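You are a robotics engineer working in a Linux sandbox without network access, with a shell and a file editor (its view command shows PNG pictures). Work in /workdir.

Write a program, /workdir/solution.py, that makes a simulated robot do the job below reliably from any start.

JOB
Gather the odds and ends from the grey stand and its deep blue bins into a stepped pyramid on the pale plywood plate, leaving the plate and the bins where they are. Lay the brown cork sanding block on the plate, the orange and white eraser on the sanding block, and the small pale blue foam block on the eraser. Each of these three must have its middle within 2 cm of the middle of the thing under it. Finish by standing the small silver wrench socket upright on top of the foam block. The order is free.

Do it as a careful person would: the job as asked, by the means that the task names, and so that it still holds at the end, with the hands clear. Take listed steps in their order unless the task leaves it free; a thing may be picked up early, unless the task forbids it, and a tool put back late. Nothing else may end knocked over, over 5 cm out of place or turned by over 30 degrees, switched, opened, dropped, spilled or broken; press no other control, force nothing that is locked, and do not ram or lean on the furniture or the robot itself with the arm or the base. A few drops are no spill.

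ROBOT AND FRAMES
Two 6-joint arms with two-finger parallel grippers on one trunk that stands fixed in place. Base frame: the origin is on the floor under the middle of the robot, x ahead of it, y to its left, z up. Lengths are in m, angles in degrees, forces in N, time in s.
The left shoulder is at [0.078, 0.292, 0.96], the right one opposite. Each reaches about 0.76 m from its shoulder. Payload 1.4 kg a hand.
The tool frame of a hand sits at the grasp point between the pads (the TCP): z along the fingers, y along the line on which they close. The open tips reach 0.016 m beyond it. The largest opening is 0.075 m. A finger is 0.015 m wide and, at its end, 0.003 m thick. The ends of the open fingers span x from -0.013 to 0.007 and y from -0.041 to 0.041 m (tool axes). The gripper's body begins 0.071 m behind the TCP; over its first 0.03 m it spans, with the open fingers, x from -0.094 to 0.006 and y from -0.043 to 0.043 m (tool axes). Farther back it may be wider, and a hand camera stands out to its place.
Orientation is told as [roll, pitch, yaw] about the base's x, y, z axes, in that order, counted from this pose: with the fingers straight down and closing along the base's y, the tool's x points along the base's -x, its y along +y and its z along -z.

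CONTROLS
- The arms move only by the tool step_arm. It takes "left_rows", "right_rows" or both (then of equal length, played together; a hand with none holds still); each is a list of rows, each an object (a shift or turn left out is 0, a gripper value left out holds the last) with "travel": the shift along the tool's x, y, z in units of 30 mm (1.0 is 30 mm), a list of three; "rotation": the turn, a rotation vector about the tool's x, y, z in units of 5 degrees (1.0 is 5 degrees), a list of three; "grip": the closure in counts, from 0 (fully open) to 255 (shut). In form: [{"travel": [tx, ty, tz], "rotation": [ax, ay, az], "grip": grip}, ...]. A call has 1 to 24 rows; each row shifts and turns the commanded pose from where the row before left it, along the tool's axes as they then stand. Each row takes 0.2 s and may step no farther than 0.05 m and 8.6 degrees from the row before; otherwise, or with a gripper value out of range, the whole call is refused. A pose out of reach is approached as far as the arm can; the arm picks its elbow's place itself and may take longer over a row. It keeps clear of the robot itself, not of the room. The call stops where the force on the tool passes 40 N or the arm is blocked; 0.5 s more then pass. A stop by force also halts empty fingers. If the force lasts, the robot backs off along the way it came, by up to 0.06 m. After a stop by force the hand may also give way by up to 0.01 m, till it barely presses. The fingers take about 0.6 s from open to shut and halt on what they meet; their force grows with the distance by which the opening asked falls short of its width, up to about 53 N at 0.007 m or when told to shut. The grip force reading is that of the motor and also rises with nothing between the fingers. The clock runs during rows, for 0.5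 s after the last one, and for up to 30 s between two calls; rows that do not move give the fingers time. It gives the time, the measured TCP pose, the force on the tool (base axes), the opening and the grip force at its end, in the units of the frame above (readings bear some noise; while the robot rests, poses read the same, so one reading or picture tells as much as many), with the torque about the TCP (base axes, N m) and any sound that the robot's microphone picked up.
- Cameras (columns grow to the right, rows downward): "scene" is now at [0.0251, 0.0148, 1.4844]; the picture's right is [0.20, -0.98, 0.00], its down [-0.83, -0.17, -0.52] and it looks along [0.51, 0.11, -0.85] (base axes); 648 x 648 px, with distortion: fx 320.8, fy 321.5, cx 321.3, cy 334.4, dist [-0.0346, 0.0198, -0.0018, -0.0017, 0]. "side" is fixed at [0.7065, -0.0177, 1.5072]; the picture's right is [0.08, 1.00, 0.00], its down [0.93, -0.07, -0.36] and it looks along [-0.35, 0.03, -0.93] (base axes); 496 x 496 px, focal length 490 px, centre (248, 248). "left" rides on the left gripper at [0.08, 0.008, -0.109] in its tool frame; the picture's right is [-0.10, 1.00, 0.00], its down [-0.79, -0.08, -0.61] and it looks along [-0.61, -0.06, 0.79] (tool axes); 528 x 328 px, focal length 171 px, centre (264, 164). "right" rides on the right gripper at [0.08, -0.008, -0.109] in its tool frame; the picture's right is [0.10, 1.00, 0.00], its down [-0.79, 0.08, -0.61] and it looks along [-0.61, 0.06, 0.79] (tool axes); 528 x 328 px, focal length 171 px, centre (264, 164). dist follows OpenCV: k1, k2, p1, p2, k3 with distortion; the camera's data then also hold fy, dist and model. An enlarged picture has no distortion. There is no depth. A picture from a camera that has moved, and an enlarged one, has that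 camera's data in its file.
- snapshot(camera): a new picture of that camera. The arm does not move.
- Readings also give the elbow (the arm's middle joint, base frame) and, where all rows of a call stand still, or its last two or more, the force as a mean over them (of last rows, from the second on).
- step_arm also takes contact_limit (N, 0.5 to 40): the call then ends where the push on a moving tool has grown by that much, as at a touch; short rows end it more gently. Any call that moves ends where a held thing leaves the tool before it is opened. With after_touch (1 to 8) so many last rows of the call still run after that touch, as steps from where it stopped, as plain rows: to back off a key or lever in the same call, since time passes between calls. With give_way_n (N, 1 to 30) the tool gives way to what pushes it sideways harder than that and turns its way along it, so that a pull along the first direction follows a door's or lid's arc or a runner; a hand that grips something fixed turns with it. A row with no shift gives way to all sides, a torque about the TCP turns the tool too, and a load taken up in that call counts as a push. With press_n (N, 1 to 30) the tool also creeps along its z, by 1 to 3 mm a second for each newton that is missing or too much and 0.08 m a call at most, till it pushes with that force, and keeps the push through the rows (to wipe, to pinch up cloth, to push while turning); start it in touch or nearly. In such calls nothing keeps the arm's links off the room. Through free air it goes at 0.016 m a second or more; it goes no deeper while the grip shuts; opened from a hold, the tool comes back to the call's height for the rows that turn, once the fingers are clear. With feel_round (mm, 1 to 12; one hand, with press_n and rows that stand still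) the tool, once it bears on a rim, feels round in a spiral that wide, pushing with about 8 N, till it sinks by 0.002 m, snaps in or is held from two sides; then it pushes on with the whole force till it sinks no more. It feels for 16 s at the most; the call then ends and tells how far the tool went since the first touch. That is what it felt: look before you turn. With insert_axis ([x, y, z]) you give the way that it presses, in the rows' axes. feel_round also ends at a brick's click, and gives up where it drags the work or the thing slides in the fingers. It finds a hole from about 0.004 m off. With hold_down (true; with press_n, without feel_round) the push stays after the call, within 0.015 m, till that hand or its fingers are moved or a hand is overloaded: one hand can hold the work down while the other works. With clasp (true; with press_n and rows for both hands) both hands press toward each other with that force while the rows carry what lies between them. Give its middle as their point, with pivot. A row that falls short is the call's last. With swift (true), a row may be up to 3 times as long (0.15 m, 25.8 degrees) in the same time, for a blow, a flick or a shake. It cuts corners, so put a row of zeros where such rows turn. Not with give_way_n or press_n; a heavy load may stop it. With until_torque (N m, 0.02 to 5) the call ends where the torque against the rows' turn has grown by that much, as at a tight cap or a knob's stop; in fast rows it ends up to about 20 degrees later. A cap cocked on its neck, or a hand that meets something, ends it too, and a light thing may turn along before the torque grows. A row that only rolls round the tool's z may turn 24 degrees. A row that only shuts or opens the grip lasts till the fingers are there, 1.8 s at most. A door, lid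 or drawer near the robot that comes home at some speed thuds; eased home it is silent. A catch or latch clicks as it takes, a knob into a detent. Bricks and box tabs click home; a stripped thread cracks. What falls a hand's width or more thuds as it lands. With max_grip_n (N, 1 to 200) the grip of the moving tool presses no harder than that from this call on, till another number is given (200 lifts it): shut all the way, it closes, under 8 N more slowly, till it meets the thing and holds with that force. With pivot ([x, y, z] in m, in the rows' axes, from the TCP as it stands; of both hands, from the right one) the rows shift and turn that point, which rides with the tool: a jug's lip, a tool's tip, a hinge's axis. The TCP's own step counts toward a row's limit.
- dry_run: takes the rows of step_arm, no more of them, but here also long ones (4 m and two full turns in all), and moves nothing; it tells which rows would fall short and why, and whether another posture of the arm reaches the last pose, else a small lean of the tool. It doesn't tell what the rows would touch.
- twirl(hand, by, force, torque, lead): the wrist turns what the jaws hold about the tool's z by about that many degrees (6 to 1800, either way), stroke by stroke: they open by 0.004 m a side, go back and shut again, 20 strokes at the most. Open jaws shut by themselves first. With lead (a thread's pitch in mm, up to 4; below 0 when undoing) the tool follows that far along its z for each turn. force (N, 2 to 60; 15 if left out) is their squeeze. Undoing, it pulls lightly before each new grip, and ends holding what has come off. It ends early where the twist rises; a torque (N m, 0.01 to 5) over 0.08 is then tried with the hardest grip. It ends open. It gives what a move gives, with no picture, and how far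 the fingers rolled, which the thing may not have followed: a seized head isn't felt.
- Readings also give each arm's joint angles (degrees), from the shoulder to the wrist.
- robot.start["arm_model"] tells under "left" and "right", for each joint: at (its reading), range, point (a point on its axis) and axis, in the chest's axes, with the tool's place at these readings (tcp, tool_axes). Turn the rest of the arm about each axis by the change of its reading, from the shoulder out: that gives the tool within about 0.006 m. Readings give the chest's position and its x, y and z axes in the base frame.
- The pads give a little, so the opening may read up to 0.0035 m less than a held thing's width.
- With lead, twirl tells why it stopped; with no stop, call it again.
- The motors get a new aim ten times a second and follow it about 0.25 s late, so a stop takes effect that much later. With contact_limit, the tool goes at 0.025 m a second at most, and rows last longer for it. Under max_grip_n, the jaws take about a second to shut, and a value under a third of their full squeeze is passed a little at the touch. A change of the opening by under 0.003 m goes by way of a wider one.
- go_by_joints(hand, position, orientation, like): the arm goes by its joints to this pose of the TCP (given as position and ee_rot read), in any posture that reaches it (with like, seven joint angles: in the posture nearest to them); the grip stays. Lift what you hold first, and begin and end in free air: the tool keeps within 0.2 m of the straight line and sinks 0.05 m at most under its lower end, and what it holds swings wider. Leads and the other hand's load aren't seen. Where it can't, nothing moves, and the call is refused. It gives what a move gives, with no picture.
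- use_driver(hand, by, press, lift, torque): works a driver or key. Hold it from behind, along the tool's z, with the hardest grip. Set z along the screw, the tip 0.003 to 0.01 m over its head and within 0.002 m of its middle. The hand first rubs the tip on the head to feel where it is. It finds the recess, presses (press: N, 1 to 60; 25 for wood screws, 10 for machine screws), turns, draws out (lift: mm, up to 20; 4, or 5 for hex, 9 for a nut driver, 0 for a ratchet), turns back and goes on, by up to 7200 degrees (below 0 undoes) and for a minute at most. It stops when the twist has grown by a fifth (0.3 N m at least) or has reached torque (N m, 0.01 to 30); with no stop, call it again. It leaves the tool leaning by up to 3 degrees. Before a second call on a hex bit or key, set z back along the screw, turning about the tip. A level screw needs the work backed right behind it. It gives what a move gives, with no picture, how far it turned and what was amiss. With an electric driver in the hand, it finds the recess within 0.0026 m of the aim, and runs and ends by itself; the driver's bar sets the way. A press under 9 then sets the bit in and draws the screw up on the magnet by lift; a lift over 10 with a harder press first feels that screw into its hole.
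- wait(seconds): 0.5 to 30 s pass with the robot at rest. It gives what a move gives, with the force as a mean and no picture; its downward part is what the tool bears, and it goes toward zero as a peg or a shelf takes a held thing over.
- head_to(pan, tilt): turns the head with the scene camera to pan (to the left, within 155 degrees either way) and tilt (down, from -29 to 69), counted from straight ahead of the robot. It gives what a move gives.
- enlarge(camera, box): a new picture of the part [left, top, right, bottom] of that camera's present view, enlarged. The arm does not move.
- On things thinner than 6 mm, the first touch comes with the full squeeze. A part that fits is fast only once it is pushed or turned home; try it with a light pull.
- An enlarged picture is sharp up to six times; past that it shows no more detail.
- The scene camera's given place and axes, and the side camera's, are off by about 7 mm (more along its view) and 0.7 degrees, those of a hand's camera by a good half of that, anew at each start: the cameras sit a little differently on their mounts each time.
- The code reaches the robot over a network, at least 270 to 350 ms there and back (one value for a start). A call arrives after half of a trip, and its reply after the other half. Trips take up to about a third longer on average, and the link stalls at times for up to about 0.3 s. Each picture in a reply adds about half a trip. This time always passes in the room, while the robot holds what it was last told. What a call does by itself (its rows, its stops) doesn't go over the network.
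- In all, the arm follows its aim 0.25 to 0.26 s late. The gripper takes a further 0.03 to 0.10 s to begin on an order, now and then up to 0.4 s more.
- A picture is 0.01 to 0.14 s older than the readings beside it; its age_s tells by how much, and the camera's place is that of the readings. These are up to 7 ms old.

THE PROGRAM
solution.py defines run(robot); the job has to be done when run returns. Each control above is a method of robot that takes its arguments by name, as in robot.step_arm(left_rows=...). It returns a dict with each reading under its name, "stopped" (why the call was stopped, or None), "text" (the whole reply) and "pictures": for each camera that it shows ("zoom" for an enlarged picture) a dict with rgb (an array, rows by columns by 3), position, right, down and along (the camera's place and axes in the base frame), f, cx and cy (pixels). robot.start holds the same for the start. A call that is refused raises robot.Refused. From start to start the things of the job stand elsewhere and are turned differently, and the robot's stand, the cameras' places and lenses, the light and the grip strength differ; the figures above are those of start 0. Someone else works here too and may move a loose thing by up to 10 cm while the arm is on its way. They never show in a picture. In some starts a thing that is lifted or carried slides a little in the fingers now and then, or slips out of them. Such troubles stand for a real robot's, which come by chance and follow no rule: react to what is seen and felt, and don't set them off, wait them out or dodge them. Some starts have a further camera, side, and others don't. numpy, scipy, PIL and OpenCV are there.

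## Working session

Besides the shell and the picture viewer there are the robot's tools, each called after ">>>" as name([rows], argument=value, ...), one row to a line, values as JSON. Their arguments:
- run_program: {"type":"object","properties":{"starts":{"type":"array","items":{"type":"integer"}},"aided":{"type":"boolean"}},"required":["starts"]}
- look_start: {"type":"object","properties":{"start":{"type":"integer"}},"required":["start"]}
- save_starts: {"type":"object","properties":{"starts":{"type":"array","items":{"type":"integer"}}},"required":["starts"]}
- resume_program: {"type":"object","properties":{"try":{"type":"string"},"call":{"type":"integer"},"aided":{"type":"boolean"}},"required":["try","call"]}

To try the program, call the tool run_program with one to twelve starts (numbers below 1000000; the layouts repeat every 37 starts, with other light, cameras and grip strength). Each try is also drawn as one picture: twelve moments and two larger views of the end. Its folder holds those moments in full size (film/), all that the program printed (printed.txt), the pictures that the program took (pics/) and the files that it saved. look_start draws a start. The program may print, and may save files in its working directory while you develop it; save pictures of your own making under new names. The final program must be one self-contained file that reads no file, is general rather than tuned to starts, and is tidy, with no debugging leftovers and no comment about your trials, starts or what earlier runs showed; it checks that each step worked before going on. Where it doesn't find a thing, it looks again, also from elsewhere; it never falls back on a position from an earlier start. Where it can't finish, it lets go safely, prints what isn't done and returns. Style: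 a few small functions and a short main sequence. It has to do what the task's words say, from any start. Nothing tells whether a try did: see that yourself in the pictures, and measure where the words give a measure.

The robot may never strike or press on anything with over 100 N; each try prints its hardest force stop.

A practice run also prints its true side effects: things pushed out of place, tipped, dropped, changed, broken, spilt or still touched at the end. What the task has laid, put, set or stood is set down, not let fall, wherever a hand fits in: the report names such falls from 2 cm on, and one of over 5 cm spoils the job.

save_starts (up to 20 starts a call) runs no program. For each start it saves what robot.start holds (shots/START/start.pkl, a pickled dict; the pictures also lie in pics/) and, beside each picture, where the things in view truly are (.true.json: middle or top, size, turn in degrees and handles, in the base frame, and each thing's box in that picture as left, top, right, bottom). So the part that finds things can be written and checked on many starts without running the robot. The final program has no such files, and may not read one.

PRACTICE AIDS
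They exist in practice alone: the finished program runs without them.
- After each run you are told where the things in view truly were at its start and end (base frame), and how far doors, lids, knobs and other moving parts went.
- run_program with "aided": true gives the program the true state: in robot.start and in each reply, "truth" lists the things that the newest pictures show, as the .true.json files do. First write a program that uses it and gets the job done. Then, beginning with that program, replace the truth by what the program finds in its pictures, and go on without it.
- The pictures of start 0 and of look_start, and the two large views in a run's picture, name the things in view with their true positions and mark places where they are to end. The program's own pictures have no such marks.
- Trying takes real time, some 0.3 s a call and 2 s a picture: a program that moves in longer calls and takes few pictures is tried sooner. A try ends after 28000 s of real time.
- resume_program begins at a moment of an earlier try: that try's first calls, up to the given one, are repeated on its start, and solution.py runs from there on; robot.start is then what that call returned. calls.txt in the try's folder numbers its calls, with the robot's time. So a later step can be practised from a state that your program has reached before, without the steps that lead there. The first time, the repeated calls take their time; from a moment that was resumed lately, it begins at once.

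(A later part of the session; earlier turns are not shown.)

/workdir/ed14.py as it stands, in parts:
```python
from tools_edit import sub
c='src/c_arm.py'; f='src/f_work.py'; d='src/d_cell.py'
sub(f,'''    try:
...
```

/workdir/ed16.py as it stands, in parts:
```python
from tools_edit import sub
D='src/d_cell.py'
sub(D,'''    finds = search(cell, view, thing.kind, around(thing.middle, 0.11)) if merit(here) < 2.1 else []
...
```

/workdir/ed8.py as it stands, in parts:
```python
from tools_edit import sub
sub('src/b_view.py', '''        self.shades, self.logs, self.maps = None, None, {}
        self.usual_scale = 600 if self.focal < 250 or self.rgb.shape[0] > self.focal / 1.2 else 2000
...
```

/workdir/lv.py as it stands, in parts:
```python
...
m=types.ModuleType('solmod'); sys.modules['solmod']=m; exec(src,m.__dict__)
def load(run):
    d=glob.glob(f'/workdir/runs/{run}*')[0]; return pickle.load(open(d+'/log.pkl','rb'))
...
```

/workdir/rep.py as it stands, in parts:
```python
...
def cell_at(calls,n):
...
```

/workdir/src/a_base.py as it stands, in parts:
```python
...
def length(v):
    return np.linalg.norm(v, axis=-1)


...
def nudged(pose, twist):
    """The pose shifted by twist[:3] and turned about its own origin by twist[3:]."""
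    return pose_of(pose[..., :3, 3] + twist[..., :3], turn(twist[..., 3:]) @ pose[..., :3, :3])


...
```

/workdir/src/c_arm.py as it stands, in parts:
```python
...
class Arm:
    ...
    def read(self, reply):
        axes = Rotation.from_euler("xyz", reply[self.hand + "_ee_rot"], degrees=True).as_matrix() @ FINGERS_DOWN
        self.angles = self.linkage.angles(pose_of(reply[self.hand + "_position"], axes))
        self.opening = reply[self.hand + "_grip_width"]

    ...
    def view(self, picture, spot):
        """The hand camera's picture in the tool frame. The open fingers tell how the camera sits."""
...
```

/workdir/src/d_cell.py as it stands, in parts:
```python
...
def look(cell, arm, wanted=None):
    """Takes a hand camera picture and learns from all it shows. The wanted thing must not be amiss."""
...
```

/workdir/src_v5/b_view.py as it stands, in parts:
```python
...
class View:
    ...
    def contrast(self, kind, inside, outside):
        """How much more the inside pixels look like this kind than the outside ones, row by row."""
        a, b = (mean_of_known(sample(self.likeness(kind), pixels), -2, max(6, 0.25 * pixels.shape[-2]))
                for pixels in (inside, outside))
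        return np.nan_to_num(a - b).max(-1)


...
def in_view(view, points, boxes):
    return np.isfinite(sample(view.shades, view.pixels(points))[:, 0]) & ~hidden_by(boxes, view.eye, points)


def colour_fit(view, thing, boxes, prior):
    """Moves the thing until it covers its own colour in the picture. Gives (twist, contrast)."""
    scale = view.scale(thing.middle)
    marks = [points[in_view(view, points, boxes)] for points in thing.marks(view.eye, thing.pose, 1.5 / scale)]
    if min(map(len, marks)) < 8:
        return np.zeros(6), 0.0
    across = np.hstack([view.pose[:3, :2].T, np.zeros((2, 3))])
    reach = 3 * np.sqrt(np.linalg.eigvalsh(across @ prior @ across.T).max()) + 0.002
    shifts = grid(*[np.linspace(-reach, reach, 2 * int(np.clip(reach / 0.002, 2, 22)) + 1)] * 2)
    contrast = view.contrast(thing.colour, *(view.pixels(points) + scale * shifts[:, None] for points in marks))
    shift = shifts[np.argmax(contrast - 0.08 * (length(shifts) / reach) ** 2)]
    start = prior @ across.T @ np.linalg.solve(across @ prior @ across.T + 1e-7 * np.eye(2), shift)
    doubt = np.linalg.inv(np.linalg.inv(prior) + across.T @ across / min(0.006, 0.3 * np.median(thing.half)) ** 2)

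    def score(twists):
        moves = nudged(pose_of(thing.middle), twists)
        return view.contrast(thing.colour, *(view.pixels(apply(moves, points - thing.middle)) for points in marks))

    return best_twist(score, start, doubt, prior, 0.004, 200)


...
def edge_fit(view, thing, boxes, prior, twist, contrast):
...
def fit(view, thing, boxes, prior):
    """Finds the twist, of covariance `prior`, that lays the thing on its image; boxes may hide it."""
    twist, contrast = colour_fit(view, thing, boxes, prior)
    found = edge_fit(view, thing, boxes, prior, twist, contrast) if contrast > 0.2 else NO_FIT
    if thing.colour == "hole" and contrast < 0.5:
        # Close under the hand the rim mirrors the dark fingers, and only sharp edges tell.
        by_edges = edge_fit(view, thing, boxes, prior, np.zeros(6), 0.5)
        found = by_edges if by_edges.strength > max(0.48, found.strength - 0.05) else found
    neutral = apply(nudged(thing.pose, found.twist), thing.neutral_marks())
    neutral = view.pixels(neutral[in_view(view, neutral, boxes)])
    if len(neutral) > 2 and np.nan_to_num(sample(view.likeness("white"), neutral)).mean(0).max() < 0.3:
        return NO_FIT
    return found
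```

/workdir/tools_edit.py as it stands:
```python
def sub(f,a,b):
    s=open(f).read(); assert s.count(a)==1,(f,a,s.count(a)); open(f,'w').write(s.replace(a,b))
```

View /tmp/lv.png

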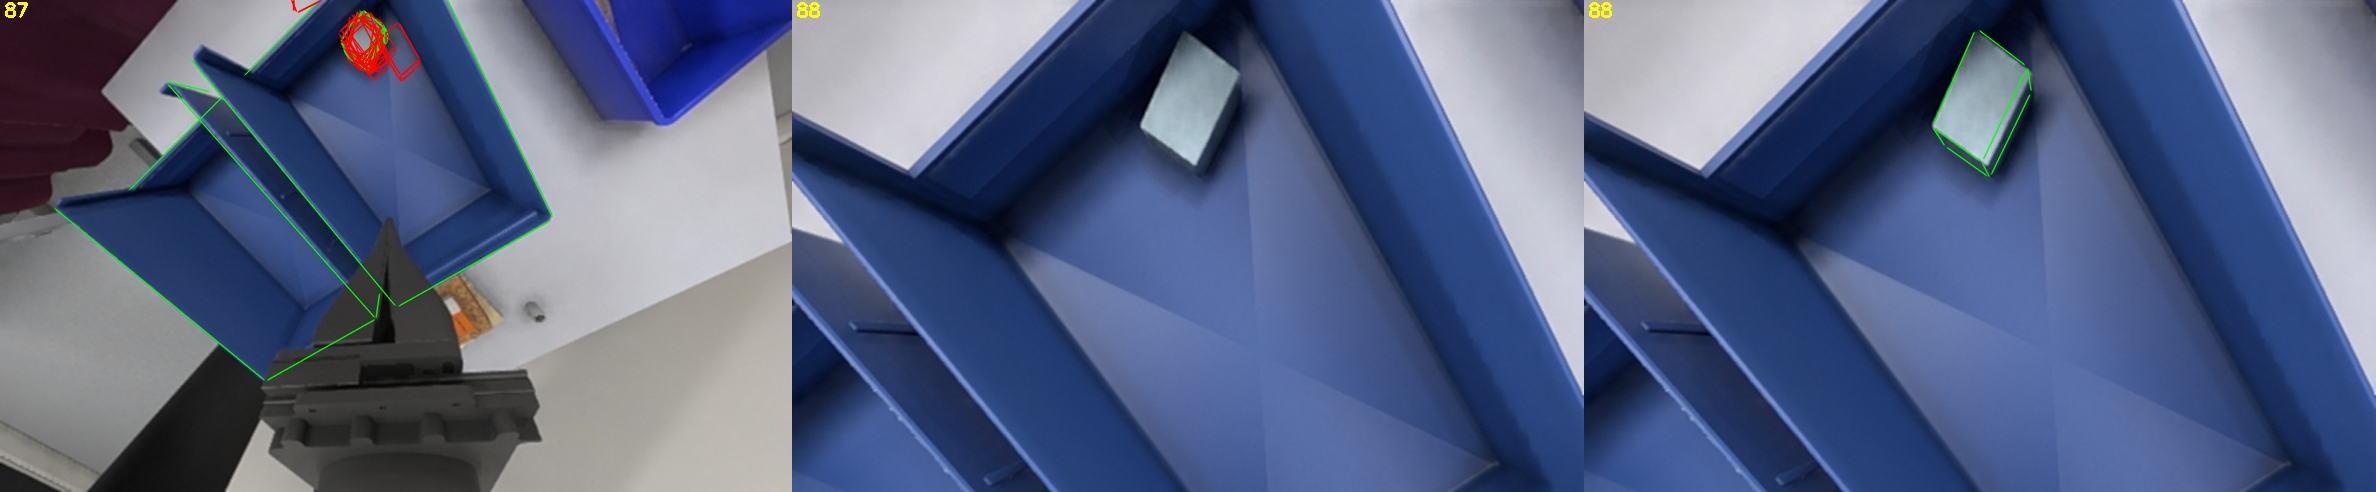

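```bash
cd /workdir && rm -rf src_v6 && cp -r src src_v6 && cat > ed17.py <<'EOF'
from tools_edit import sub
B,D,F='src/b_view.py','src/d_cell.py','src/f_work.py'
sub(B,'''def colour_fit(view, thing, boxes, prior):
    """Moves the thing until it covers its own colour in the picture. Gives (twist, contrast)."""
    scale = view.scale(thing.middle)
    marks = [points[in_view(view, points, boxes)] for points in thing.marks(view.eye, thing.pose, 1.5 / scale)]
    if min(map(len, marks)) < 8:
''','''def marks_in_view(view, thing, pose, boxes):
    marks = thing.marks(view.eye, pose, 1.5 / view.scale(thing.middle))
    return [points[in_view(view, points, boxes)] for points in marks]


def colour_fit(view, thing, boxes, prior):
    """Moves the thing until it covers its own colour in the picture. Gives (twist, contrast)."""
    scale, marks = view.scale(thing.middle), marks_in_view(view, thing, thing.pose, boxes)
    if min(map(len, marks)) < 8:
''')
sub(B,'''    if thing.colour == "hole" and contrast < 0.5:
        # Close under the hand the rim mirrors the dark fingers, and only sharp edges tell.
        by_edges = edge_fit(view, thing, boxes, prior, np.zeros(6), 0.5)
        found = by_edges if by_edges.strength > max(0.48, found.strength - 0.05) else found
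''','''    if thing.colour == "hole" and contrast < 0.5:
        # Close under the hand the rim mirrors the dark fingers, and only sharp edges tell.
        by_edges = edge_fit(view, thing, boxes, prior, np.zeros(6), 0.5)
        found = by_edges if by_edges.strength > max(0.48, found.strength - 0.05) else found
    elif contrast > 0.2 and found.strength < 0.68:
        # A side in deep shade misleads the colour fit.
        by_edges = edge_fit(view, thing, boxes, prior, np.zeros(6), contrast)
        marks = marks_in_view(view, thing, nudged(thing.pose, by_edges.twist), boxes)
        if by_edges.strength > found.strength + 0.04 and view.contrast(thing.colour, *map(view.pixels, marks)) > 0.6 * contrast:
            found = by_edges
''')
EOF
python ed17.py && cat > t52.py <<'EOF'
# every fit of every logged look, old code against new
import sys,glob,re,types
from rep import *
np.set_printoptions(precision=1,suppress=True,linewidth=220,floatmode='fixed',sign=' ')
o=types.ModuleType('old'); exec(''.join(open(f).read() for f in sorted(glob.glob('/workdir/src_v6/*.py'))),o.__dict__)
rows=[]; new=m.fit
for d in sorted(sum((glob.glob(f'runs/{r}_*') for r in sys.argv[2:]),[])):
    calls,fits=pickle.load(open(d+'/log.pkl','rb'))
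    for n,c in enumerate(calls):
        if c[0]!='snapshot': continue
        cell,arm=cell_at(calls,n)
        def f(view,thing,boxes,prior):
            a=o.fit(view,thing,boxes,prior); b=new(view,thing,boxes,prior)
            rows.append((d[5:],n,thing.kind,sys._getframe(1).f_code.co_name,a.contrast,a.strength,b.contrast,b.strength,m.length((a.twist-b.twist)[:3])))
            return b
        m.fit=f; m.look(cell,arm); m.fit=new
pickle.dump(rows,open(sys.argv[1],'wb'))
EOF
python t52.py /tmp/f1.pkl 022 & python t52.py /tmp/f2.pkl 025; wait; cat > t53.py <<'EOF'
import pickle,collections,numpy as np
R=pickle.load(open('/tmp/f1.pkl','rb'))+pickle.load(open('/tmp/f2.pkl','rb'))
G=collections.defaultdict(list)
for r in R: G[r[2],r[3]].append(r)
for k,g in sorted(G.items()):
    ch=[r for r in g if abs(r[5]-r[7])>1e-6]
    print(k,len(g),'changed',len(ch),'gain',np.round(np.percentile([r[7]-r[5] for r in ch] or [0],[50,90]),2),'shift mm',np.round(np.percentile([r[8]*1000 for r in ch] or [0],[50,90,100]),1), 'now>.55',sum(r[7]>.55 for r in ch))
EOF
python t53.py
```

```text
('bin', 'observe') 685 changed 42 gain [0.06 0.12] shift mm [0.7 1.9 2.8] now>.55 28
('block', 'observe') 429 changed 5 gain [0.06 0.15] shift mm [0.1 2.3 2.7] now>.55 5
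('block', 'refit_held') 264 changed 12 gain [0.07 0.18] shift mm [ 0.7  2.7 11.3] now>.55 6
('eraser', 'observe') 209 changed 12 gain [0.1  0.23] shift mm [2.8 6.3 6.7] now>.55 9
('eraser', 'refit_held') 264 changed 40 gain [0.16 0.31] shift mm [1.3 4.8 5.5] now>.55 24
('foam', 'observe') 280 changed 7 gain [0.07 0.2 ] shift mm [0.4 1.6 2.8] now>.55 5
('foam', 'refit_held') 282 changed 11 gain [0.06 0.1 ] shift mm [1.3 3.6 4.2] now>.55 5
('plate', 'observe') 340 changed 2 gain [0.05 0.05] shift mm [0.3 0.4 0.4] now>.55 2
('socket', 'observe') 296 changed 5 gain [0.05 0.3 ] shift mm [1.2 3.9 5.2] now>.55 1
('socket', 'refit_held') 222 changed 15 gain [0.08 0.2 ] shift mm [ 3.   7.  15.3] now>.55 14
```

```bash
cd /workdir && cat t38.py; cat t39.py; cat t31.py
```

```text
# scores of the hypotheses of refit_held on all logged looks with a held thing
import sys,glob,pickle
from lv import *
np.set_printoptions(precision=1,suppress=True,linewidth=200)
out=[]
for d in sorted(sum((glob.glob(f'runs/{r}_*') for r in ('014','017','018','019','020','021')),[])):
    try: calls,fits=pickle.load(open(d+'/log.pkl','rb'))
    except Exception as e: print(d,e); continue
    for n,c in enumerate(calls):
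        if c[0]=='snapshot':
            cell=state(c); arm=next(a for a in cell.arms if a.hand==c[1]['camera'])
            if arm.held: out.append((d[5:],n,arm.held.kind,arm,c[2]['pictures'][arm.hand],cell.things['plate'].middle if 'plate' in cell.things else np.array([.5,0,.6]),{t['name']:t for t in c[2].get('truth') or []}))
pickle.dump(out,open('/tmp/held.pkl','wb')); print(len(out))
import sys,pickle
from lv import *
np.set_printoptions(precision=1,suppress=True,linewidth=200)
out=pickle.load(open('/tmp/held.pkl','rb')); old=m.fit; ims=[]; last=None
for kind in sys.argv[1:]:
  for d,n,k,arm,p,spot,tr in [o for o in out if o[2]==kind]:
    first = last is None or last[0]!=d or n-last[1]>9; last=(d,n)
    p={**p,'rgb':cv2.imdecode(p['rgb'],1)}; v=arm.view(p,spot); P=arm.held.pose.copy(); arm.held=m.make_thing(k,P.copy()); F=[]
    def f(*a): r=old(*a); F.append(r); return r
    m.fit=f; m.refit_held(arm,v); m.fit=old; Q=arm.held.pose; e=m.twist_between(P,Q); w=arm.pose()[:3,:3]@e[:3]
    if m.length(w)>.0035 or abs(e[4])>.1:
        print(kind,d,n,'F' if first else ' ',w*1000,f'{np.degrees(e[4]):.0f}',' '.join(f'{r.contrast:.2f}/{r.strength:.2f}' for r in F))
        im=p['rgb'][...,::-1].copy(); K=3; im=cv2.resize(im,None,fx=K,fy=K,interpolation=cv2.INTER_CUBIC)
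        for X,c in ((P,(0,255,255)),(Q,(0,255,0))):
            for e in v.pixels(arm.held.outline(v.eye,X)[0]): cv2.polylines(im,[np.int32(((e+.5)*K-.5)*16)],False,c,1,cv2.LINE_AA,4)
        c=np.int32(v.pixels(arm.held.middle)*K); im=cv2.getRectSubPix(im,(260,260),(float(c[0]),float(c[1]))); cv2.putText(im,f'{d} {n}',(2,12),0,.45,(0,255,255)); ims.append(im)
cv2.imwrite('/tmp/lv.png',sheet(ims[:30],6)); print('ok')
import sys,pickle
from lv import *
np.set_printoptions(precision=1,suppress=True,linewidth=200)
out=pickle.load(open('/tmp/held.pkl','rb'))
def mk(starts,bonus,wc,sd=.0015):
  def hyp(arm, view):
    down=np.r_[-arm.pose()[2,:3]*(1,0,1),0,0,0]; P=arm.held.pose; best=(0,P)
    prior = np.diag(np.array([sd, 0.0005, sd, .015, 25*sd, .015]) ** 2)
    for k,(dz,r) in enumerate([(0,0)]+starts):
        arm.held.pose=m.nudged(P,dz*down+np.r_[0,0,0,0,np.radians(r),0]); f=m.fit(view,arm.held,[],prior)
        sc=f.strength+wc*min(f.contrast,1)+bonus*(k==0)
        if m.is_good(f,1.3) and sc>best[0]: best=(sc,m.nudged(arm.held.pose,f.twist))
    arm.held.pose=best[1]
  return hyp
A=[(.006,-9),(.006,0),(.006,9)]
V={'new':m.refit_held}
for kind in sys.argv[1:]:
  res={v:[] for v in V}; same={v:[] for v in V}; rng=np.random.default_rng(1)
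  for d,n,k,arm,p,spot,tr in [o for o in out if o[2]==kind][:60]:
    p={**p,'rgb':cv2.imdecode(p['rgb'],1)}; v=arm.view(p,spot); P=arm.held.pose.copy(); arm.held=m.make_thing(k,P.copy())
    m.refit_held(arm,v); Q=arm.held.pose.copy(); up=np.r_[arm.pose()[2,:3]*(1,0,1),0,0,0]; s=rng.choice([-1,1])*rng.uniform(.07,.2); noise=np.r_[rng.normal()*.001,0,rng.normal()*.001,0,0,0]; dz=rng.uniform(.004,.008)
    for name,fn in V.items():
        for R,t in ((same,noise),(res,noise+dz*up+np.r_[0,0,0,0,s,0])):
            arm.held.pose=m.nudged(Q,t); fn(arm,v); e=m.twist_between(Q,arm.held.pose); w=arm.pose()[:3,:3]@e[:3]
            R[name].append([m.length(w[:2])*1000,abs(w[2])*1000,abs(np.degrees(e[4]))])
  for name in V:
    print(kind,f'{name:8}',*[f"{lab} med{np.median(R[name],0)} p90{np.percentile(R[name],90,0)} max{np.max(R[name],0)}" for lab,R in (('| still',same),('| slid',res))])
```

```bash
cd /workdir && ls && wc -l src/*.py && cat src/a_base.py src/b_view.py
```

```text
base.py
base2.py
build.sh
cal.pkl
clr.py
col.py
collect6.py
dev.py
dry1.py
ed1.py
ed10.py
ed11.py
ed12.py
ed13.py
ed14.py
ed15.py
ed16.py
ed17.py
ed2.py
ed3.py
ed4.py
ed5.py
ed6.py
ed7.py
ed8.py
ed9.py
exp1.py
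exp2.py
exp3.py
exp4.py
fr1.py
fr2.py
kin.py
lv.py
manh.py
o1.txt
o2.txt
ov.py
pics
plan0.py
raw.py
rep.py
room1.py
room2.py
room3.py
runs
shots
sk1.py
sk2.py
sk3.py
sk4.py
solution.py
src
src_old
src_v1
src_v2
src_v3
src_v4
src_v5
src_v6
start0
summ.py
t1.py
t10.py
t11.py
t12.py
t13.py
t14.py
t15.py
t16.py
t17.py
t18.py
t19.py
t2.py
t20.py
t21.py
t22.py
t23.py
t24.py
t25.py
t26.py
t27.py
t28.py
t29.py
t3.py
t30.py
t31.py
t32.py
t33.py
t34.py
t35.py
t36.py
t37.py
t38.py
t39.py
t4.py
t40.py
t41.py
t42.py
t43.py
t44.py
t45.py
t46.py
t47.py
t48.py
t49.py
t5.py
t50.py
t51.py
t52.py
t53.py
t6.py
t7.py
t8.py
t9.py
tail.py
tools.py
tools_edit.py
tru.py
zoomv.py
  341 src/a_base.py
  227 src/b_view.py
  293 src/c_arm.py
  286 src/d_cell.py
  315 src/e_plan.py
  369 src/f_work.py
 1831 total
"""Stack cork block, eraser, foam block and wrench socket on the plywood plate.

The head camera surveys the stand. The hand cameras then guide every grip and every
set-down, and the same pictures calibrate the arms, whose readings are off by degrees.
"""
import contextlib
import functools
import itertools
from collections import namedtuple

import cv2
import numpy as np
from scipy.spatial.transform import Rotation

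UP = np.array([0.0, 0.0, 1.0])
STAND_TOP = 0.600
WORK_AREA = np.array([(0.20, -0.58), (0.82, 0.48)])
STACK = ["plate", "block", "eraser", "foam", "socket"]
SIZES = {"plate": (0.160, 0.090, 0.012), "block": (0.110, 0.062, 0.030),
         "eraser": (0.062, 0.022, 0.012), "foam": (0.035, 0.025, 0.022),
         "socket": (0.0185, 0.0185, 0.028), "bin": (0.235, 0.150, 0.125), "stand": (0.60, 0.64, 0.0)}
ROUNDING = {"plate": 0.0, "block": 0.003, "eraser": 0.001, "foam": 0.0005, "bin": 0.002}
BIN_FLOOR, BIN_WALL = 0.004, 0.003
# Boxes as (low corner, high corner). A bin's back wall has a ledge; its low front wall is at +x.
BIN_WALLS = [((-0.1175, -0.075, -0.0625), (0.1175, -0.072, 0.0625)),
             ((-0.1175, 0.072, -0.0625), (0.1175, 0.075, 0.0625)),
             ((-0.1175, -0.075, -0.0625), (-0.1145, 0.075, 0.0625)),
             ((-0.1175, -0.075, 0.045), (-0.109, 0.075, 0.0625)),
             ((0.1135, -0.075, -0.0625), (0.1175, 0.075, 0.0))]
TRAY = ((0.172, -0.161, 0.0), (0.28, 0.083, 0.075))  # from the foot of the far bin, turned by 11 degrees
BENCH = ((0.19, -0.025, 0.0), (1.0, 0.5, 0.14))  # this and the next two from the middle of the stand
RACK = ((-0.8, 0.335, -0.6), (0.3, 1.0, 0.33))
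WALL = ((-1.0, -1.5, -0.6), (1.0, -0.57, 1.5))
TRUNK = ((-0.5, -0.5, 0.0), (0.166, 0.5, 1.0))  # this and the next in the base frame
BELOW = ((-1.0, -1.5, 0.0), (1.5, 1.5, STAND_TOP))

WIDEST = 0.075
FINGERS_DOWN = np.diag([-1.0, 1.0, -1.0])
# Sections of a finger in the tool frame: z, least x, greatest x, thickness.
FINGER = np.array([(0.016, -0.010, 0.005, 0.0043), (-0.008, -0.028, 0.005, 0.0081),
                   (-0.02, -0.037, 0.005, 0.0123), (-0.04, -0.058, 0.006, 0.0197),
                   (-0.06, -0.094, 0.007, 0.026), (-0.075, -0.094, 0.007, 0.026)])


class Trouble(Exception):
    """A step did not work out."""


# ---------------------------------------------------------------- geometry

def turn(vector):
    return Rotation.from_rotvec(vector).as_matrix()


def turn_vector(matrix):
    return Rotation.from_matrix(matrix).as_rotvec()


def about(axis, degrees):
    """Rotation, or rotations, about the x (0), y (1) or z (2) axis."""
    angle, i, j = np.radians(degrees), (axis + 1) % 3, (axis + 2) % 3
    matrix = np.zeros(np.shape(angle) + (3, 3))
    matrix[..., axis, axis] = 1.0
    matrix[..., i, i] = matrix[..., j, j] = np.cos(angle)
    matrix[..., j, i], matrix[..., i, j] = np.sin(angle), -np.sin(angle)
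    return matrix


def length(v):
    return np.linalg.norm(v, axis=-1)


def unit(v):
    return v / np.maximum(length(v), 1e-12)[..., None]


def ramp(value, zero, one):
    return np.clip((value - zero) / (one - zero), 0.0, 1.0)


def grid(*axes):
    return np.stack(np.meshgrid(*axes, indexing="ij"), -1).reshape(-1, len(axes)).astype(float)


def pose_of(position=(0, 0, 0), axes=np.eye(3)):
    """The 4 x 4 matrix, or matrices, of a pose."""
    position, axes = np.asarray(position, float), np.asarray(axes, float)
    pose = np.zeros(np.broadcast_shapes(position.shape[:-1], axes.shape[:-2]) + (4, 4))
    pose[..., :3, :3], pose[..., :3, 3], pose[..., 3, 3] = axes, position, 1.0
    return pose


def apply(pose, points):
    return np.asarray(points) @ np.swapaxes(pose[..., :3, :3], -1, -2) + pose[..., None, :3, 3]


def nudged(pose, twist):
    """The pose shifted by twist[:3] and turned about its own origin by twist[3:]."""
    return pose_of(pose[..., :3, 3] + twist[..., :3], turn(twist[..., 3:]) @ pose[..., :3, :3])


def raised(pose, height, slant=0.0):
    """The pose lifted; past the first 25 mm it also drifts sideways by `slant` times the height."""
    return pose_of(pose[..., :3, 3] + height * UP + np.maximum(height - 0.025, 0) * slant, pose[..., :3, :3])


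def twist_between(a, b):
    rotation = b[..., :3, :3] @ np.swapaxes(a[..., :3, :3], -1, -2)
    return np.concatenate([b[..., :3, 3] - a[..., :3, 3], turn_vector(rotation)], -1)


def straight(a, b, count=20):
    return nudged(a, np.linspace(0, 1, count)[:, None] * twist_between(a, b))


def lever(arm):
    """Turns a twist about one point into the same motion told about a point `arm` away."""
    matrix = np.eye(6)
    matrix[:3, 3:] = np.cross(np.eye(3), arm).T
    return matrix


def spread(shift, height, tilt, yaw):
    """Covariance of a twist from standard deviations in metres and degrees."""
    return np.diag(np.r_[shift, shift, height, np.radians([tilt, tilt, yaw])] ** 2)


def placed(pose, spans, grow=0.0):
    """Boxes, each (pose, half size), from their low and high corners in a frame."""
    return [(pose @ pose_of(np.add(low, high) / 2), np.subtract(high, low) / 2 + grow) for low, high in spans]


def hidden_by(boxes, eye, points):
    """Which points lie behind or inside one of the boxes."""
    hidden = np.zeros(len(points), bool)
    for pose, half in boxes:
        start = (eye - pose[:3, 3]) @ pose[:3, :3]
        way = (points - eye) @ pose[:3, :3] + 1e-12
        a, b = (-half - start) / way, (half - start) / way
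        enter, leave = np.minimum(a, b).max(1), np.maximum(a, b).min(1)
        hidden |= (enter < leave) & (enter < 1) & (leave > 0)
    return hidden


def distance_to(boxes, points):
    """Distance of each point from the nearest box; negative inside."""
    least = np.ones(points.shape[:-1], np.float32)
    low, high = points.reshape(-1, 3).min(0), points.reshape(-1, 3).max(0)
    for pose, half in boxes:
        reach = np.abs(pose[:3, :3]) @ half + 0.04
        if np.all(pose[:3, 3] + reach > low) and np.all(pose[:3, 3] - reach < high):
            x, y, z = (np.abs(points @ np.float32(axis) - float(pose[:3, 3] @ axis)) - float(size)
                       for axis, size in zip(pose[:3, :3].T, half))
            outside = np.sqrt(np.maximum(x, 0) ** 2 + np.maximum(y, 0) ** 2 + np.maximum(z, 0) ** 2)
            least = np.minimum(least, outside + np.minimum(np.maximum(np.maximum(x, y), z), 0))
    return least


# ---------------------------------------------------------------- shapes

class Thing:
    """A box of known size. The pose is that of its middle."""

    def __init__(self, kind, pose):
        self.kind, self.pose = kind, pose
        self.half = np.array(SIZES[kind]) / 2
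        self.merit = 0.0  # how well it matched the picture in which it was found

    def correct(self, twist):
        self.pose = nudged(self.pose, twist)

    @property
    def colour(self):
        return self.kind

    @property
    def middle(self):
        return self.pose[:3, 3]

    @property
    def top(self):
        return self.middle[2] + self.extent(UP)

    @property
    def foot(self):
        return self.middle[2] - self.extent(UP)

    def extent(self, way):
        """How far it reaches from its middle in a direction."""
        return np.abs(way @ self.pose[:3, :3]) @ self.half

    def covers(self, points, margin=0.0):
        """Whether it is over or under the points."""
        offset = (points - self.middle) * (1, 1, 0)
        return np.all(np.abs(offset @ self.pose[:3, :3]) < self.half + margin, -1)

    def boxes(self, grow=0.0):
        return [(self.pose, self.half + grow)]

    def outline(self, eye, pose):
        """Short pieces (n x 2 x 3) of the edges seen from eye and, on the silhouette, the way out."""
        pieces, outward = [], []
        for a, b, out in self.edges((eye - pose[:3, 3]) @ pose[:3, :3]):
            cuts = np.linspace(a, b, int(np.clip(length(b - a) / 0.012, 1, 6)) + 1)
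            pieces += list(zip(cuts, cuts[1:]))
            outward += [out] * (len(cuts) - 1)
        return apply(pose, np.reshape(pieces, (-1, 2, 3))), np.reshape(outward, (-1, 3)) @ pose[:3, :3].T

    def edges(self, eye):
        radius = ROUNDING[self.kind]
        for along, signs in itertools.product(range(3), grid((-1, 1), (-1, 1))):
            normals = np.eye(3)[[(along + 1) % 3, (along + 2) % 3]] * signs[:, None]
            corner, way = normals.sum(0), np.eye(3)[along]
            middle = corner * (self.half - radius)
            facing = normals @ (eye - middle) > 0
            if facing.any() and not (facing.all() and self.kind == "block"):
                out = corner if facing.all() else np.cross(way, eye - middle)
                middle = middle + radius * unit(out) * np.sign(out @ corner)
                reach = way * (self.half - radius - 0.001)
                yield middle - reach, middle + reach, corner * (not facing.all())

    def marks(self, eye, pose, gap):
        """Points that should show its own colour from eye, and points that should not."""
        pieces, outward = self.outline(eye, pose)
        outer = outward.any(1)
        a, b = pieces[outer, 0], pieces[outer, 1]
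        out = unit(np.cross(b - a, eye - a))
        out *= np.sign((outward[outer] * out).sum(1, keepdims=True))
        depth = min(0.012, 0.7 * np.median(self.half))
        return [np.vstack([a + part * (b - a) + side * (gap + away * depth) * out
                           for part, away in ((0.2, 0.0), (0.8, 0.35), (0.5, 1.0))]) for side in (-1, 1)]

    def neutral_marks(self):
        """Points in its own frame that must look white or grey."""
        return np.zeros((0, 3))


class Eraser(Thing):
    """White at its +x end, with an orange sleeve round the rest."""

    def edges(self, eye):
        yield from super().edges(eye)
        for face, across in (np.eye(3)[[1, 2]], np.eye(3)[[2, 1]]):
            if abs(eye @ face) - self.half @ face > 0.2 * length(eye):
                middle = self.half * (np.sign(eye @ face) * face + (0.29, 0, 0))
                yield middle - 0.7 * self.half * across, middle + 0.7 * self.half * across, np.zeros(3)

    def marks(self, eye, pose, gap):
        inside, outside = super().marks(eye, pose, gap)
        along = (inside - pose[:3, 3]) @ pose[:3, 0] / self.half[0]
        return inside[along < 0.2], np.vstack([outside, inside[along > 0.5]])

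    def neutral_marks(self):
        return self.half * grid((0.6, 0.8), (-0.4, 0, 0.4), [0])


class Bin(Thing):
    """An open box with a low front wall."""

    def boxes(self, grow=0.0):
        return placed(self.pose, BIN_WALLS, grow)

    def edges(self, eye):
        for a, b, out in super().edges(np.r_[eye[:2], max(eye[2], self.half[2] + 0.001)]):
            low_rim = min(a[2], b[2]) > 0 and min(a[0], b[0]) > 0
            yield (a * (1, 1, 0), b * (1, 1, 0), out) if low_rim else (a, b, out)


class Stand(Thing):
    """The stand's top, known by its far right corner. Its boxes are the bench and the tray at its far side."""

    def __init__(self, bins):
        near, far = sorted((other.middle for other in bins), key=length)
        axes = about(2, np.degrees(np.arctan2(*(far - near)[1::-1])))
        super().__init__("stand", pose_of(axes @ (far @ axes[:, 0] + 0.025, 0.11, STAND_TOP), axes))
        self.far_bin = pose_of(np.r_[far[:2], STAND_TOP], about(2, 11) @ axes)

    def boxes(self, grow=0.0):
        return placed(self.pose, [BENCH], grow) + placed(self.far_bin, [TRAY], grow)

    def edges(self, eye):
        corner = self.half * (1, -1, 0)
        yield corner, corner - (0.35, 0, 0), np.array([0, -1, 0])
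        yield corner, corner + (0, 0.17, 0), np.array([1, 0, 0])


class Tube(Thing):
    """The socket: a cylinder along z. Upright it shows a dark hole, on its side only glints."""

    @property
    def colour(self):
        return "hole" if abs(self.pose[2, 2]) > 0.6 else "glint"

    def extent(self, way):
        local = np.abs(way @ self.pose[:3, :3])
        return self.half[0] * np.hypot(local[0], local[1]) + self.half[2] * local[2]

    def edges(self, eye):
        radius, end = self.half[0], UP * self.half[2] * np.sign(eye[2])
        ring = about(2, np.degrees(np.arctan2(eye[1], eye[0])) + np.arange(-90, 271, 30))[:, :, 0]
        end_in_view = abs(eye[2]) - self.half[2] > 0.2 * length(eye)
        for k, (a, b) in enumerate(zip(1.02 * radius * ring, 1.02 * radius * ring[1:])):
            if k < 6:
                yield a - end, b - end, a - end
            if k < 6 or end_in_view:
                yield a + end, b + end, (a + end) * (k >= 6 or not end_in_view)
            if end_in_view:
                yield 0.76 * a + end, 0.76 * b + end, 0 * a
        for side in ring[[0, 6]] * radius:
            yield side - 0.9 * end, side + 0.9 * end, side

    def neutral_marks(self):
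        return grid([0], [0], (-0.008, -0.003, 0.003, 0.008))

    def marks(self, eye, pose, gap):
        if self.colour == "glint":
            return super().marks(eye, pose, 0.003)[0], super().marks(eye, pose, 0.012)[1]
        end = UP * self.half[2] * np.sign((eye - pose[:3, 3]) @ pose[:3, 2])
        ring = about(2, np.arange(0, 360, 20))[:, :, 0]
        return [apply(pose, np.vstack([radius * ring for radius in radii]) + end)
                for radii in ((0.002, 0.005), (0.0085, 0.012))]


class Fingers(Thing):
    """Both fingers as the hand's own camera sees them."""

    def __init__(self, opening, pose):
        self.kind, self.pose, self.half = "fingers", pose, np.full(3, 0.004)
        z, back, front, thickness = FINGER.T
        sections = [np.c_[x, opening / 2 + y, z] for x in (back, front) for y in (0 * z + 0.001, thickness)]
        self.corners = np.array([np.multiply(sections, (1, side, 1)) for side in (1, -1)])

    def edges(self, eye):
        for (inner, _, tip, outer), out in zip(self.corners, np.array([(0, 1, 0), (0, -1, 0)])):
            yield tip[0] - 0.001 * out, outer[0] - 0.001 * out, UP
            yield from ((a, b, -out) for a, b in zip(inner, inner[1:3]))
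            yield from ((a, b, out) for a, b in zip(outer, outer[1:4]))


def make_thing(kind, pose):
    return {"bin": Bin, "eraser": Eraser, "socket": Tube}.get(kind, Thing)(kind, pose)


# ---------------------------------------------------------------- pictures

Fit = namedtuple("Fit", "twist information contrast strength")
NO_FIT = Fit(np.zeros(6), np.zeros((6, 6)), 0.0, 0.0)
BIN_SHADE = np.float32([(0.0, 0.0), (-0.06, 0.17)])  # shift of red and blue in plain light and deep in a bin


def sample(image, pixels):
    """Bilinear samples of an image; NaN outside it."""
    flat = np.asarray(pixels, np.float32).reshape(-1, 2)
    padded = np.vstack([flat, np.zeros((-len(flat) % 512 + 512, 2), np.float32)]).reshape(-1, 512, 2)
    values = cv2.remap(image, padded, None, cv2.INTER_LINEAR, borderValue=(np.nan,) * 4)
    return values.reshape((-1,) + image.shape[2:])[:len(flat)].reshape(np.shape(pixels)[:-1] + image.shape[2:])


def mean_of_known(values, axis, least):
    """Mean that skips NaN; NaN itself where fewer than `least` values are known."""
    known = np.isfinite(values).sum(axis)
    return np.where(known >= least, np.nansum(values, axis) / np.maximum(known, 1), np.nan)


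def busyness(image, scale):
    """0 where the image is smooth or has straight edges only, about 1 where edges run all ways."""
    slopes = np.array(np.gradient(image[..., 0]))
    down, right = slopes / (np.hypot(*slopes) + 0.04)
    a, b, c = (cv2.GaussianBlur(part, (0, 0), 0.004 * scale) for part in (down ** 2, down * right, right ** 2))
    return 3 * np.sqrt(np.maximum((a + c) / 2 - np.hypot((a - c) / 2, b), 0))[..., None]


def camera_pose(picture):
    left, _, right = np.linalg.svd(np.array([picture["right"], picture["down"], picture["along"]]).T)
    return pose_of(picture["position"], left @ right)


class View:
    """One picture with the best known pose of its camera (x right, y down, z ahead)."""

    def __init__(self, picture, pose):
        self.pose, self.focal = pose, picture["f"]
        self.centre = np.array([picture["cx"], picture["cy"]]) - 0.5
        self.rgb = np.array(picture["rgb"], np.float32)
        self.masked = np.zeros(self.rgb.shape[:2], np.uint8)
        self.shades, self.logs, self.maps = None, None, {}
        self.usual_scale = 0.9 * self.focal / max(self.eye[2] - STAND_TOP, 0.1)

    @property
    def eye(self):
        return self.pose[:3, 3]

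    def pixels(self, points):
        local = (points - self.eye) @ self.pose[:3, :3]
        return local[..., :2] / np.maximum(local[..., 2:], 1e-4) * self.focal + self.centre

    def scale(self, point):
        """Pixels per metre at a point."""
        return self.focal / max((point - self.eye) @ self.pose[:3, 2], 0.02)

    def mask(self, points):
        """Ignore the part of the picture that these points enclose."""
        hull = cv2.convexHull(np.int32(np.clip(self.pixels(points), -4000, 4000).round()))
        cv2.fillConvexPoly(self.masked, hull, 1)
        cv2.polylines(self.masked, [hull], True, 1, 5)
        for image in (self.shades, self.logs):
            image[self.masked > 0] = np.nan
        self.maps = {}

    def balance(self, spot, white):
        """Takes out the colour cast, judged by the grey stand near a spot. Gives that cast."""
        near = np.linspace(-0.16, 0.16, 40)
        colours = sample(cv2.blur(self.rgb, (3, 3)), self.pixels(grid(spot[0] + near, spot[1] + near, [STAND_TOP])))
        colours = colours[np.nan_to_num(colours[:, 1]) > 90]
        tints = colours / colours[:, 1:2]
        for window in (0.14, 0.08, 0.05):
            alike = tints[np.abs(tints / (np.ones(3) if white is None else white) - 1).max(1) < window]
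            if len(alike) > 150:
                white = np.median(alike, 0)
        rgb = self.rgb / np.float32(1.0 if white is None else white)
        grey = rgb.mean(2, keepdims=True)
        self.shades = cv2.GaussianBlur(np.dstack([grey, 2 * (rgb - grey)]), (0, 0), 0.6)
        self.logs = np.log(cv2.GaussianBlur(rgb, (0, 0), 1.0) + 1)
        return white

    def likeness(self, kind):
        """For each pixel and each kind of light, how much its colour is that of this kind of thing."""
        if kind not in self.maps:
            light, shades = self.logs[..., 1:2], BIN_SHADE[:2 if kind in ("block", "foam", "white") else 1]
            red, blue = self.logs[..., :1] - light - shades[:, 0], self.logs[..., 2:] - light - shades[:, 1]
            self.maps[kind] = np.float32({
                "plate": lambda: ramp(blue, -0.08, -0.16) * ramp(red, 0.21, 0.15),
                "block": lambda: ramp(blue, -0.18, -0.3) * ramp(red, 0.13, 0.2),
                "eraser": lambda: ramp(red, 0.26, 0.38) * ramp(blue, 0.15, -0.05),
                "foam": lambda: ramp(red, -0.03, -0.07) * ramp(blue, 0.26, 0.14) * ramp(blue, -0.12, -0.04),
                "bin": lambda: ramp(blue - red, 0.08, 0.2) * ramp(blue + 2 * red, 0.5, 0.3),
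                "stand": lambda: light - 2 * np.hypot(red, blue),
                "fingers": lambda: -light - 2 * np.hypot(red, blue),
                "white": lambda: ramp(np.hypot(red, blue), 0.3, 0.18),
                "hole": lambda: -light - 2 * np.maximum(blue - red, 0) + (light - 5) * ramp(red - blue, 0.3, 0.5),
                "glint": lambda: busyness(light, self.usual_scale),
            }[kind]())
        return self.maps[kind]

    def contrast(self, kind, inside, outside):
        """How much more the inside pixels look like this kind than the outside ones, row by row."""
        a, b = (mean_of_known(sample(self.likeness(kind), pixels), -2, max(6, 0.25 * pixels.shape[-2]))
                for pixels in (inside, outside))
        return np.nan_to_num(a - b).max(-1)


def best_twist(score, start, doubt, prior, weight, count):
    """Random search round `start` for the twist with the best score that the prior allows."""
    chance, shape, inverse = np.random.default_rng(0), np.linalg.cholesky(doubt).T, np.linalg.inv(prior)
    for size in (1.0, 0.6, 0.35, 0.2):
        tries = start + size * np.vstack([np.zeros(6), chance.normal(size=(count, 6)) @ shape])
        scores = score(tries)
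        index = np.argmax(scores - weight * ((tries @ inverse) * tries).sum(1))
        start = tries[index]
    return start, scores[index]


def in_view(view, points, boxes):
    return np.isfinite(sample(view.shades, view.pixels(points))[:, 0]) & ~hidden_by(boxes, view.eye, points)


def marks_in_view(view, thing, pose, boxes):
    marks = thing.marks(view.eye, pose, 1.5 / view.scale(thing.middle))
    return [points[in_view(view, points, boxes)] for points in marks]


def colour_fit(view, thing, boxes, prior):
    """Moves the thing until it covers its own colour in the picture. Gives (twist, contrast)."""
    scale, marks = view.scale(thing.middle), marks_in_view(view, thing, thing.pose, boxes)
    if min(map(len, marks)) < 8:
        return np.zeros(6), 0.0
    across = np.hstack([view.pose[:3, :2].T, np.zeros((2, 3))])
    reach = 3 * np.sqrt(np.linalg.eigvalsh(across @ prior @ across.T).max()) + 0.002
    shifts = grid(*[np.linspace(-reach, reach, 2 * int(np.clip(reach / 0.002, 2, 22)) + 1)] * 2)
    contrast = view.contrast(thing.colour, *(view.pixels(points) + scale * shifts[:, None] for points in marks))
    shift = shifts[np.argmax(contrast - 0.08 * (length(shifts) / reach) ** 2)]
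    start = prior @ across.T @ np.linalg.solve(across @ prior @ across.T + 1e-7 * np.eye(2), shift)
    doubt = np.linalg.inv(np.linalg.inv(prior) + across.T @ across / min(0.006, 0.3 * np.median(thing.half)) ** 2)

    def score(twists):
        moves = nudged(pose_of(thing.middle), twists)
        return view.contrast(thing.colour, *(view.pixels(apply(moves, points - thing.middle)) for points in marks))

    return best_twist(score, start, doubt, prior, 0.004, 200)


def edge_profiles(view, thing, pose, boxes, offsets):
    """Edge strength across each visible piece of the outline, and how a twist moves each piece."""
    pieces, _ = thing.outline(view.eye, pose)
    middles, ends = pieces.mean(1), view.pixels(pieces)
    way = ends[:, 1] - ends[:, 0]
    across = unit(way)[:, ::-1] * (1, -1)
    marks = ends[:, None, 0] + np.linspace(0.08, 0.92, 7)[:, None] * way[:, None]
    steps = np.r_[offsets[0] - np.array([1.0, 0.5]), offsets, offsets[-1] + np.array([0.5, 1.0])]
    shades = mean_of_known(sample(view.shades, marks[:, None] + steps[:, None, None] * across[:, None, None]), 2, 4)
    step = length(shades[:, 4:] - shades[:, :-4]) / (np.nan_to_num(shades[..., 0]).max(1)[:, None] + 25)
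    seen = np.isfinite(step[:, np.abs(offsets) <= 1]).all(1) & (length(way) > 1.5)
    seen &= ((middles - view.eye) @ view.pose[:3, 2] > 0.02) & ~hidden_by(boxes, view.eye, middles)
    shift = np.stack([((view.pixels(middles + 1e-5 * e) - view.pixels(middles)) * across).sum(1) * 1e5
                      for e in np.eye(3)], 1)
    step = np.nan_to_num(step[seen])
    return step / (step + 0.15), np.hstack([shift, np.cross(middles - pose[:3, 3], shift)])[seen]


def nearest_peaks(profiles, offsets, expected):
    """Place and height of the strongest peak of each profile near where it is expected."""
    before, here, after = profiles[:, :-2], profiles[:, 1:-1], profiles[:, 2:]
    is_peak = (here >= before) & (here > after) & (before > 0) & (after > 0)
    nearness = np.exp(-0.5 * ((offsets[1:-1] - expected[:, None]) / 1.5) ** 2)
    at = np.arange(len(profiles)), np.argmax(here * is_peak * nearness, 1)
    part = 0.5 * (after[at] - before[at]) / np.maximum(2 * here[at] - before[at] - after[at], 1e-6)
    return offsets[1:-1][at[1]] + 0.5 * np.clip(part, -0.5, 0.5), here[at] * is_peak[at]


def edge_step(profiles, motion, offsets, twist, prior, blur):
    """One round of laying the outline on the edges. Gives (twist, information, edge strength)."""
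    inverse, rows = np.linalg.inv(prior), np.arange(len(profiles))

    def score(twists):
        cells = np.round(2 * ((twists - twist) @ motion.T - offsets[0])).astype(int)
        return np.pad(profiles, ((0, 0), (1, 1)))[rows, np.clip(cells + 1, 0, len(offsets) + 1)].sum(1)

    doubt = np.linalg.inv(inverse + 4 * motion.T @ motion / (len(motion) * offsets[-1] ** 2))
    change = best_twist(score, twist, doubt, prior, 0.12, 400)[0] - twist
    peaks, heights = nearest_peaks(profiles, offsets, motion @ change)
    for _ in range(4):
        weights = ramp(heights, 0.15, 0.5) / blur ** 2 / (1 + ((peaks - motion @ change) / (1.5 * blur)) ** 2)
        information = motion.T @ (motion * weights[:, None])
        change = np.linalg.solve(inverse + information, motion.T @ (weights * peaks) - inverse @ twist)
    return twist + change, information / 2, np.mean(heights * (np.abs(peaks - motion @ change) < 2 * blur))


def edge_fit(view, thing, boxes, prior, twist, contrast):
    scale = view.scale(thing.middle)
    blur = np.hypot(0.45, scale * (0.002 if thing.kind == "bin" else 0.0006))
    for width in (2.0 + 0.002 * scale, 1.5 + 0.0007 * scale):
        offsets = np.arange(-np.ceil(2 * width), np.ceil(2 * width) + 1) / 2
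        profiles, motion = edge_profiles(view, thing, nudged(thing.pose, twist), boxes, offsets)
        if len(profiles) < 3:
            return NO_FIT
        twist, information, strength = edge_step(profiles, motion, offsets, twist, prior, blur)
    return Fit(twist, information, contrast, strength)


def fit(view, thing, boxes, prior):
    """Finds the twist, of covariance `prior`, that lays the thing on its image; boxes may hide it."""
    twist, contrast = colour_fit(view, thing, boxes, prior)
    found = edge_fit(view, thing, boxes, prior, twist, contrast) if contrast > 0.2 else NO_FIT
    if thing.colour == "hole" and contrast < 0.5:
        # Close under the hand the rim mirrors the dark fingers, and only sharp edges tell.
        by_edges = edge_fit(view, thing, boxes, prior, np.zeros(6), 0.5)
        found = by_edges if by_edges.strength > max(0.48, found.strength - 0.05) else found
    elif contrast > 0.2 and found.strength < 0.68:
        # A side in deep shade misleads the colour fit.
        by_edges = edge_fit(view, thing, boxes, prior, np.zeros(6), contrast)
        marks = marks_in_view(view, thing, nudged(thing.pose, by_edges.twist), boxes)
        if by_edges.strength > found.strength + 0.04 and view.contrast(thing.colour, *map(view.pixels, marks)) > 0.6 * contrast:
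            found = by_edges
    neutral = apply(nudged(thing.pose, found.twist), thing.neutral_marks())
    neutral = view.pixels(neutral[in_view(view, neutral, boxes)])
    if len(neutral) > 2 and np.nan_to_num(sample(view.likeness("white"), neutral)).mean(0).max() < 0.3:
        return NO_FIT
    return found
```

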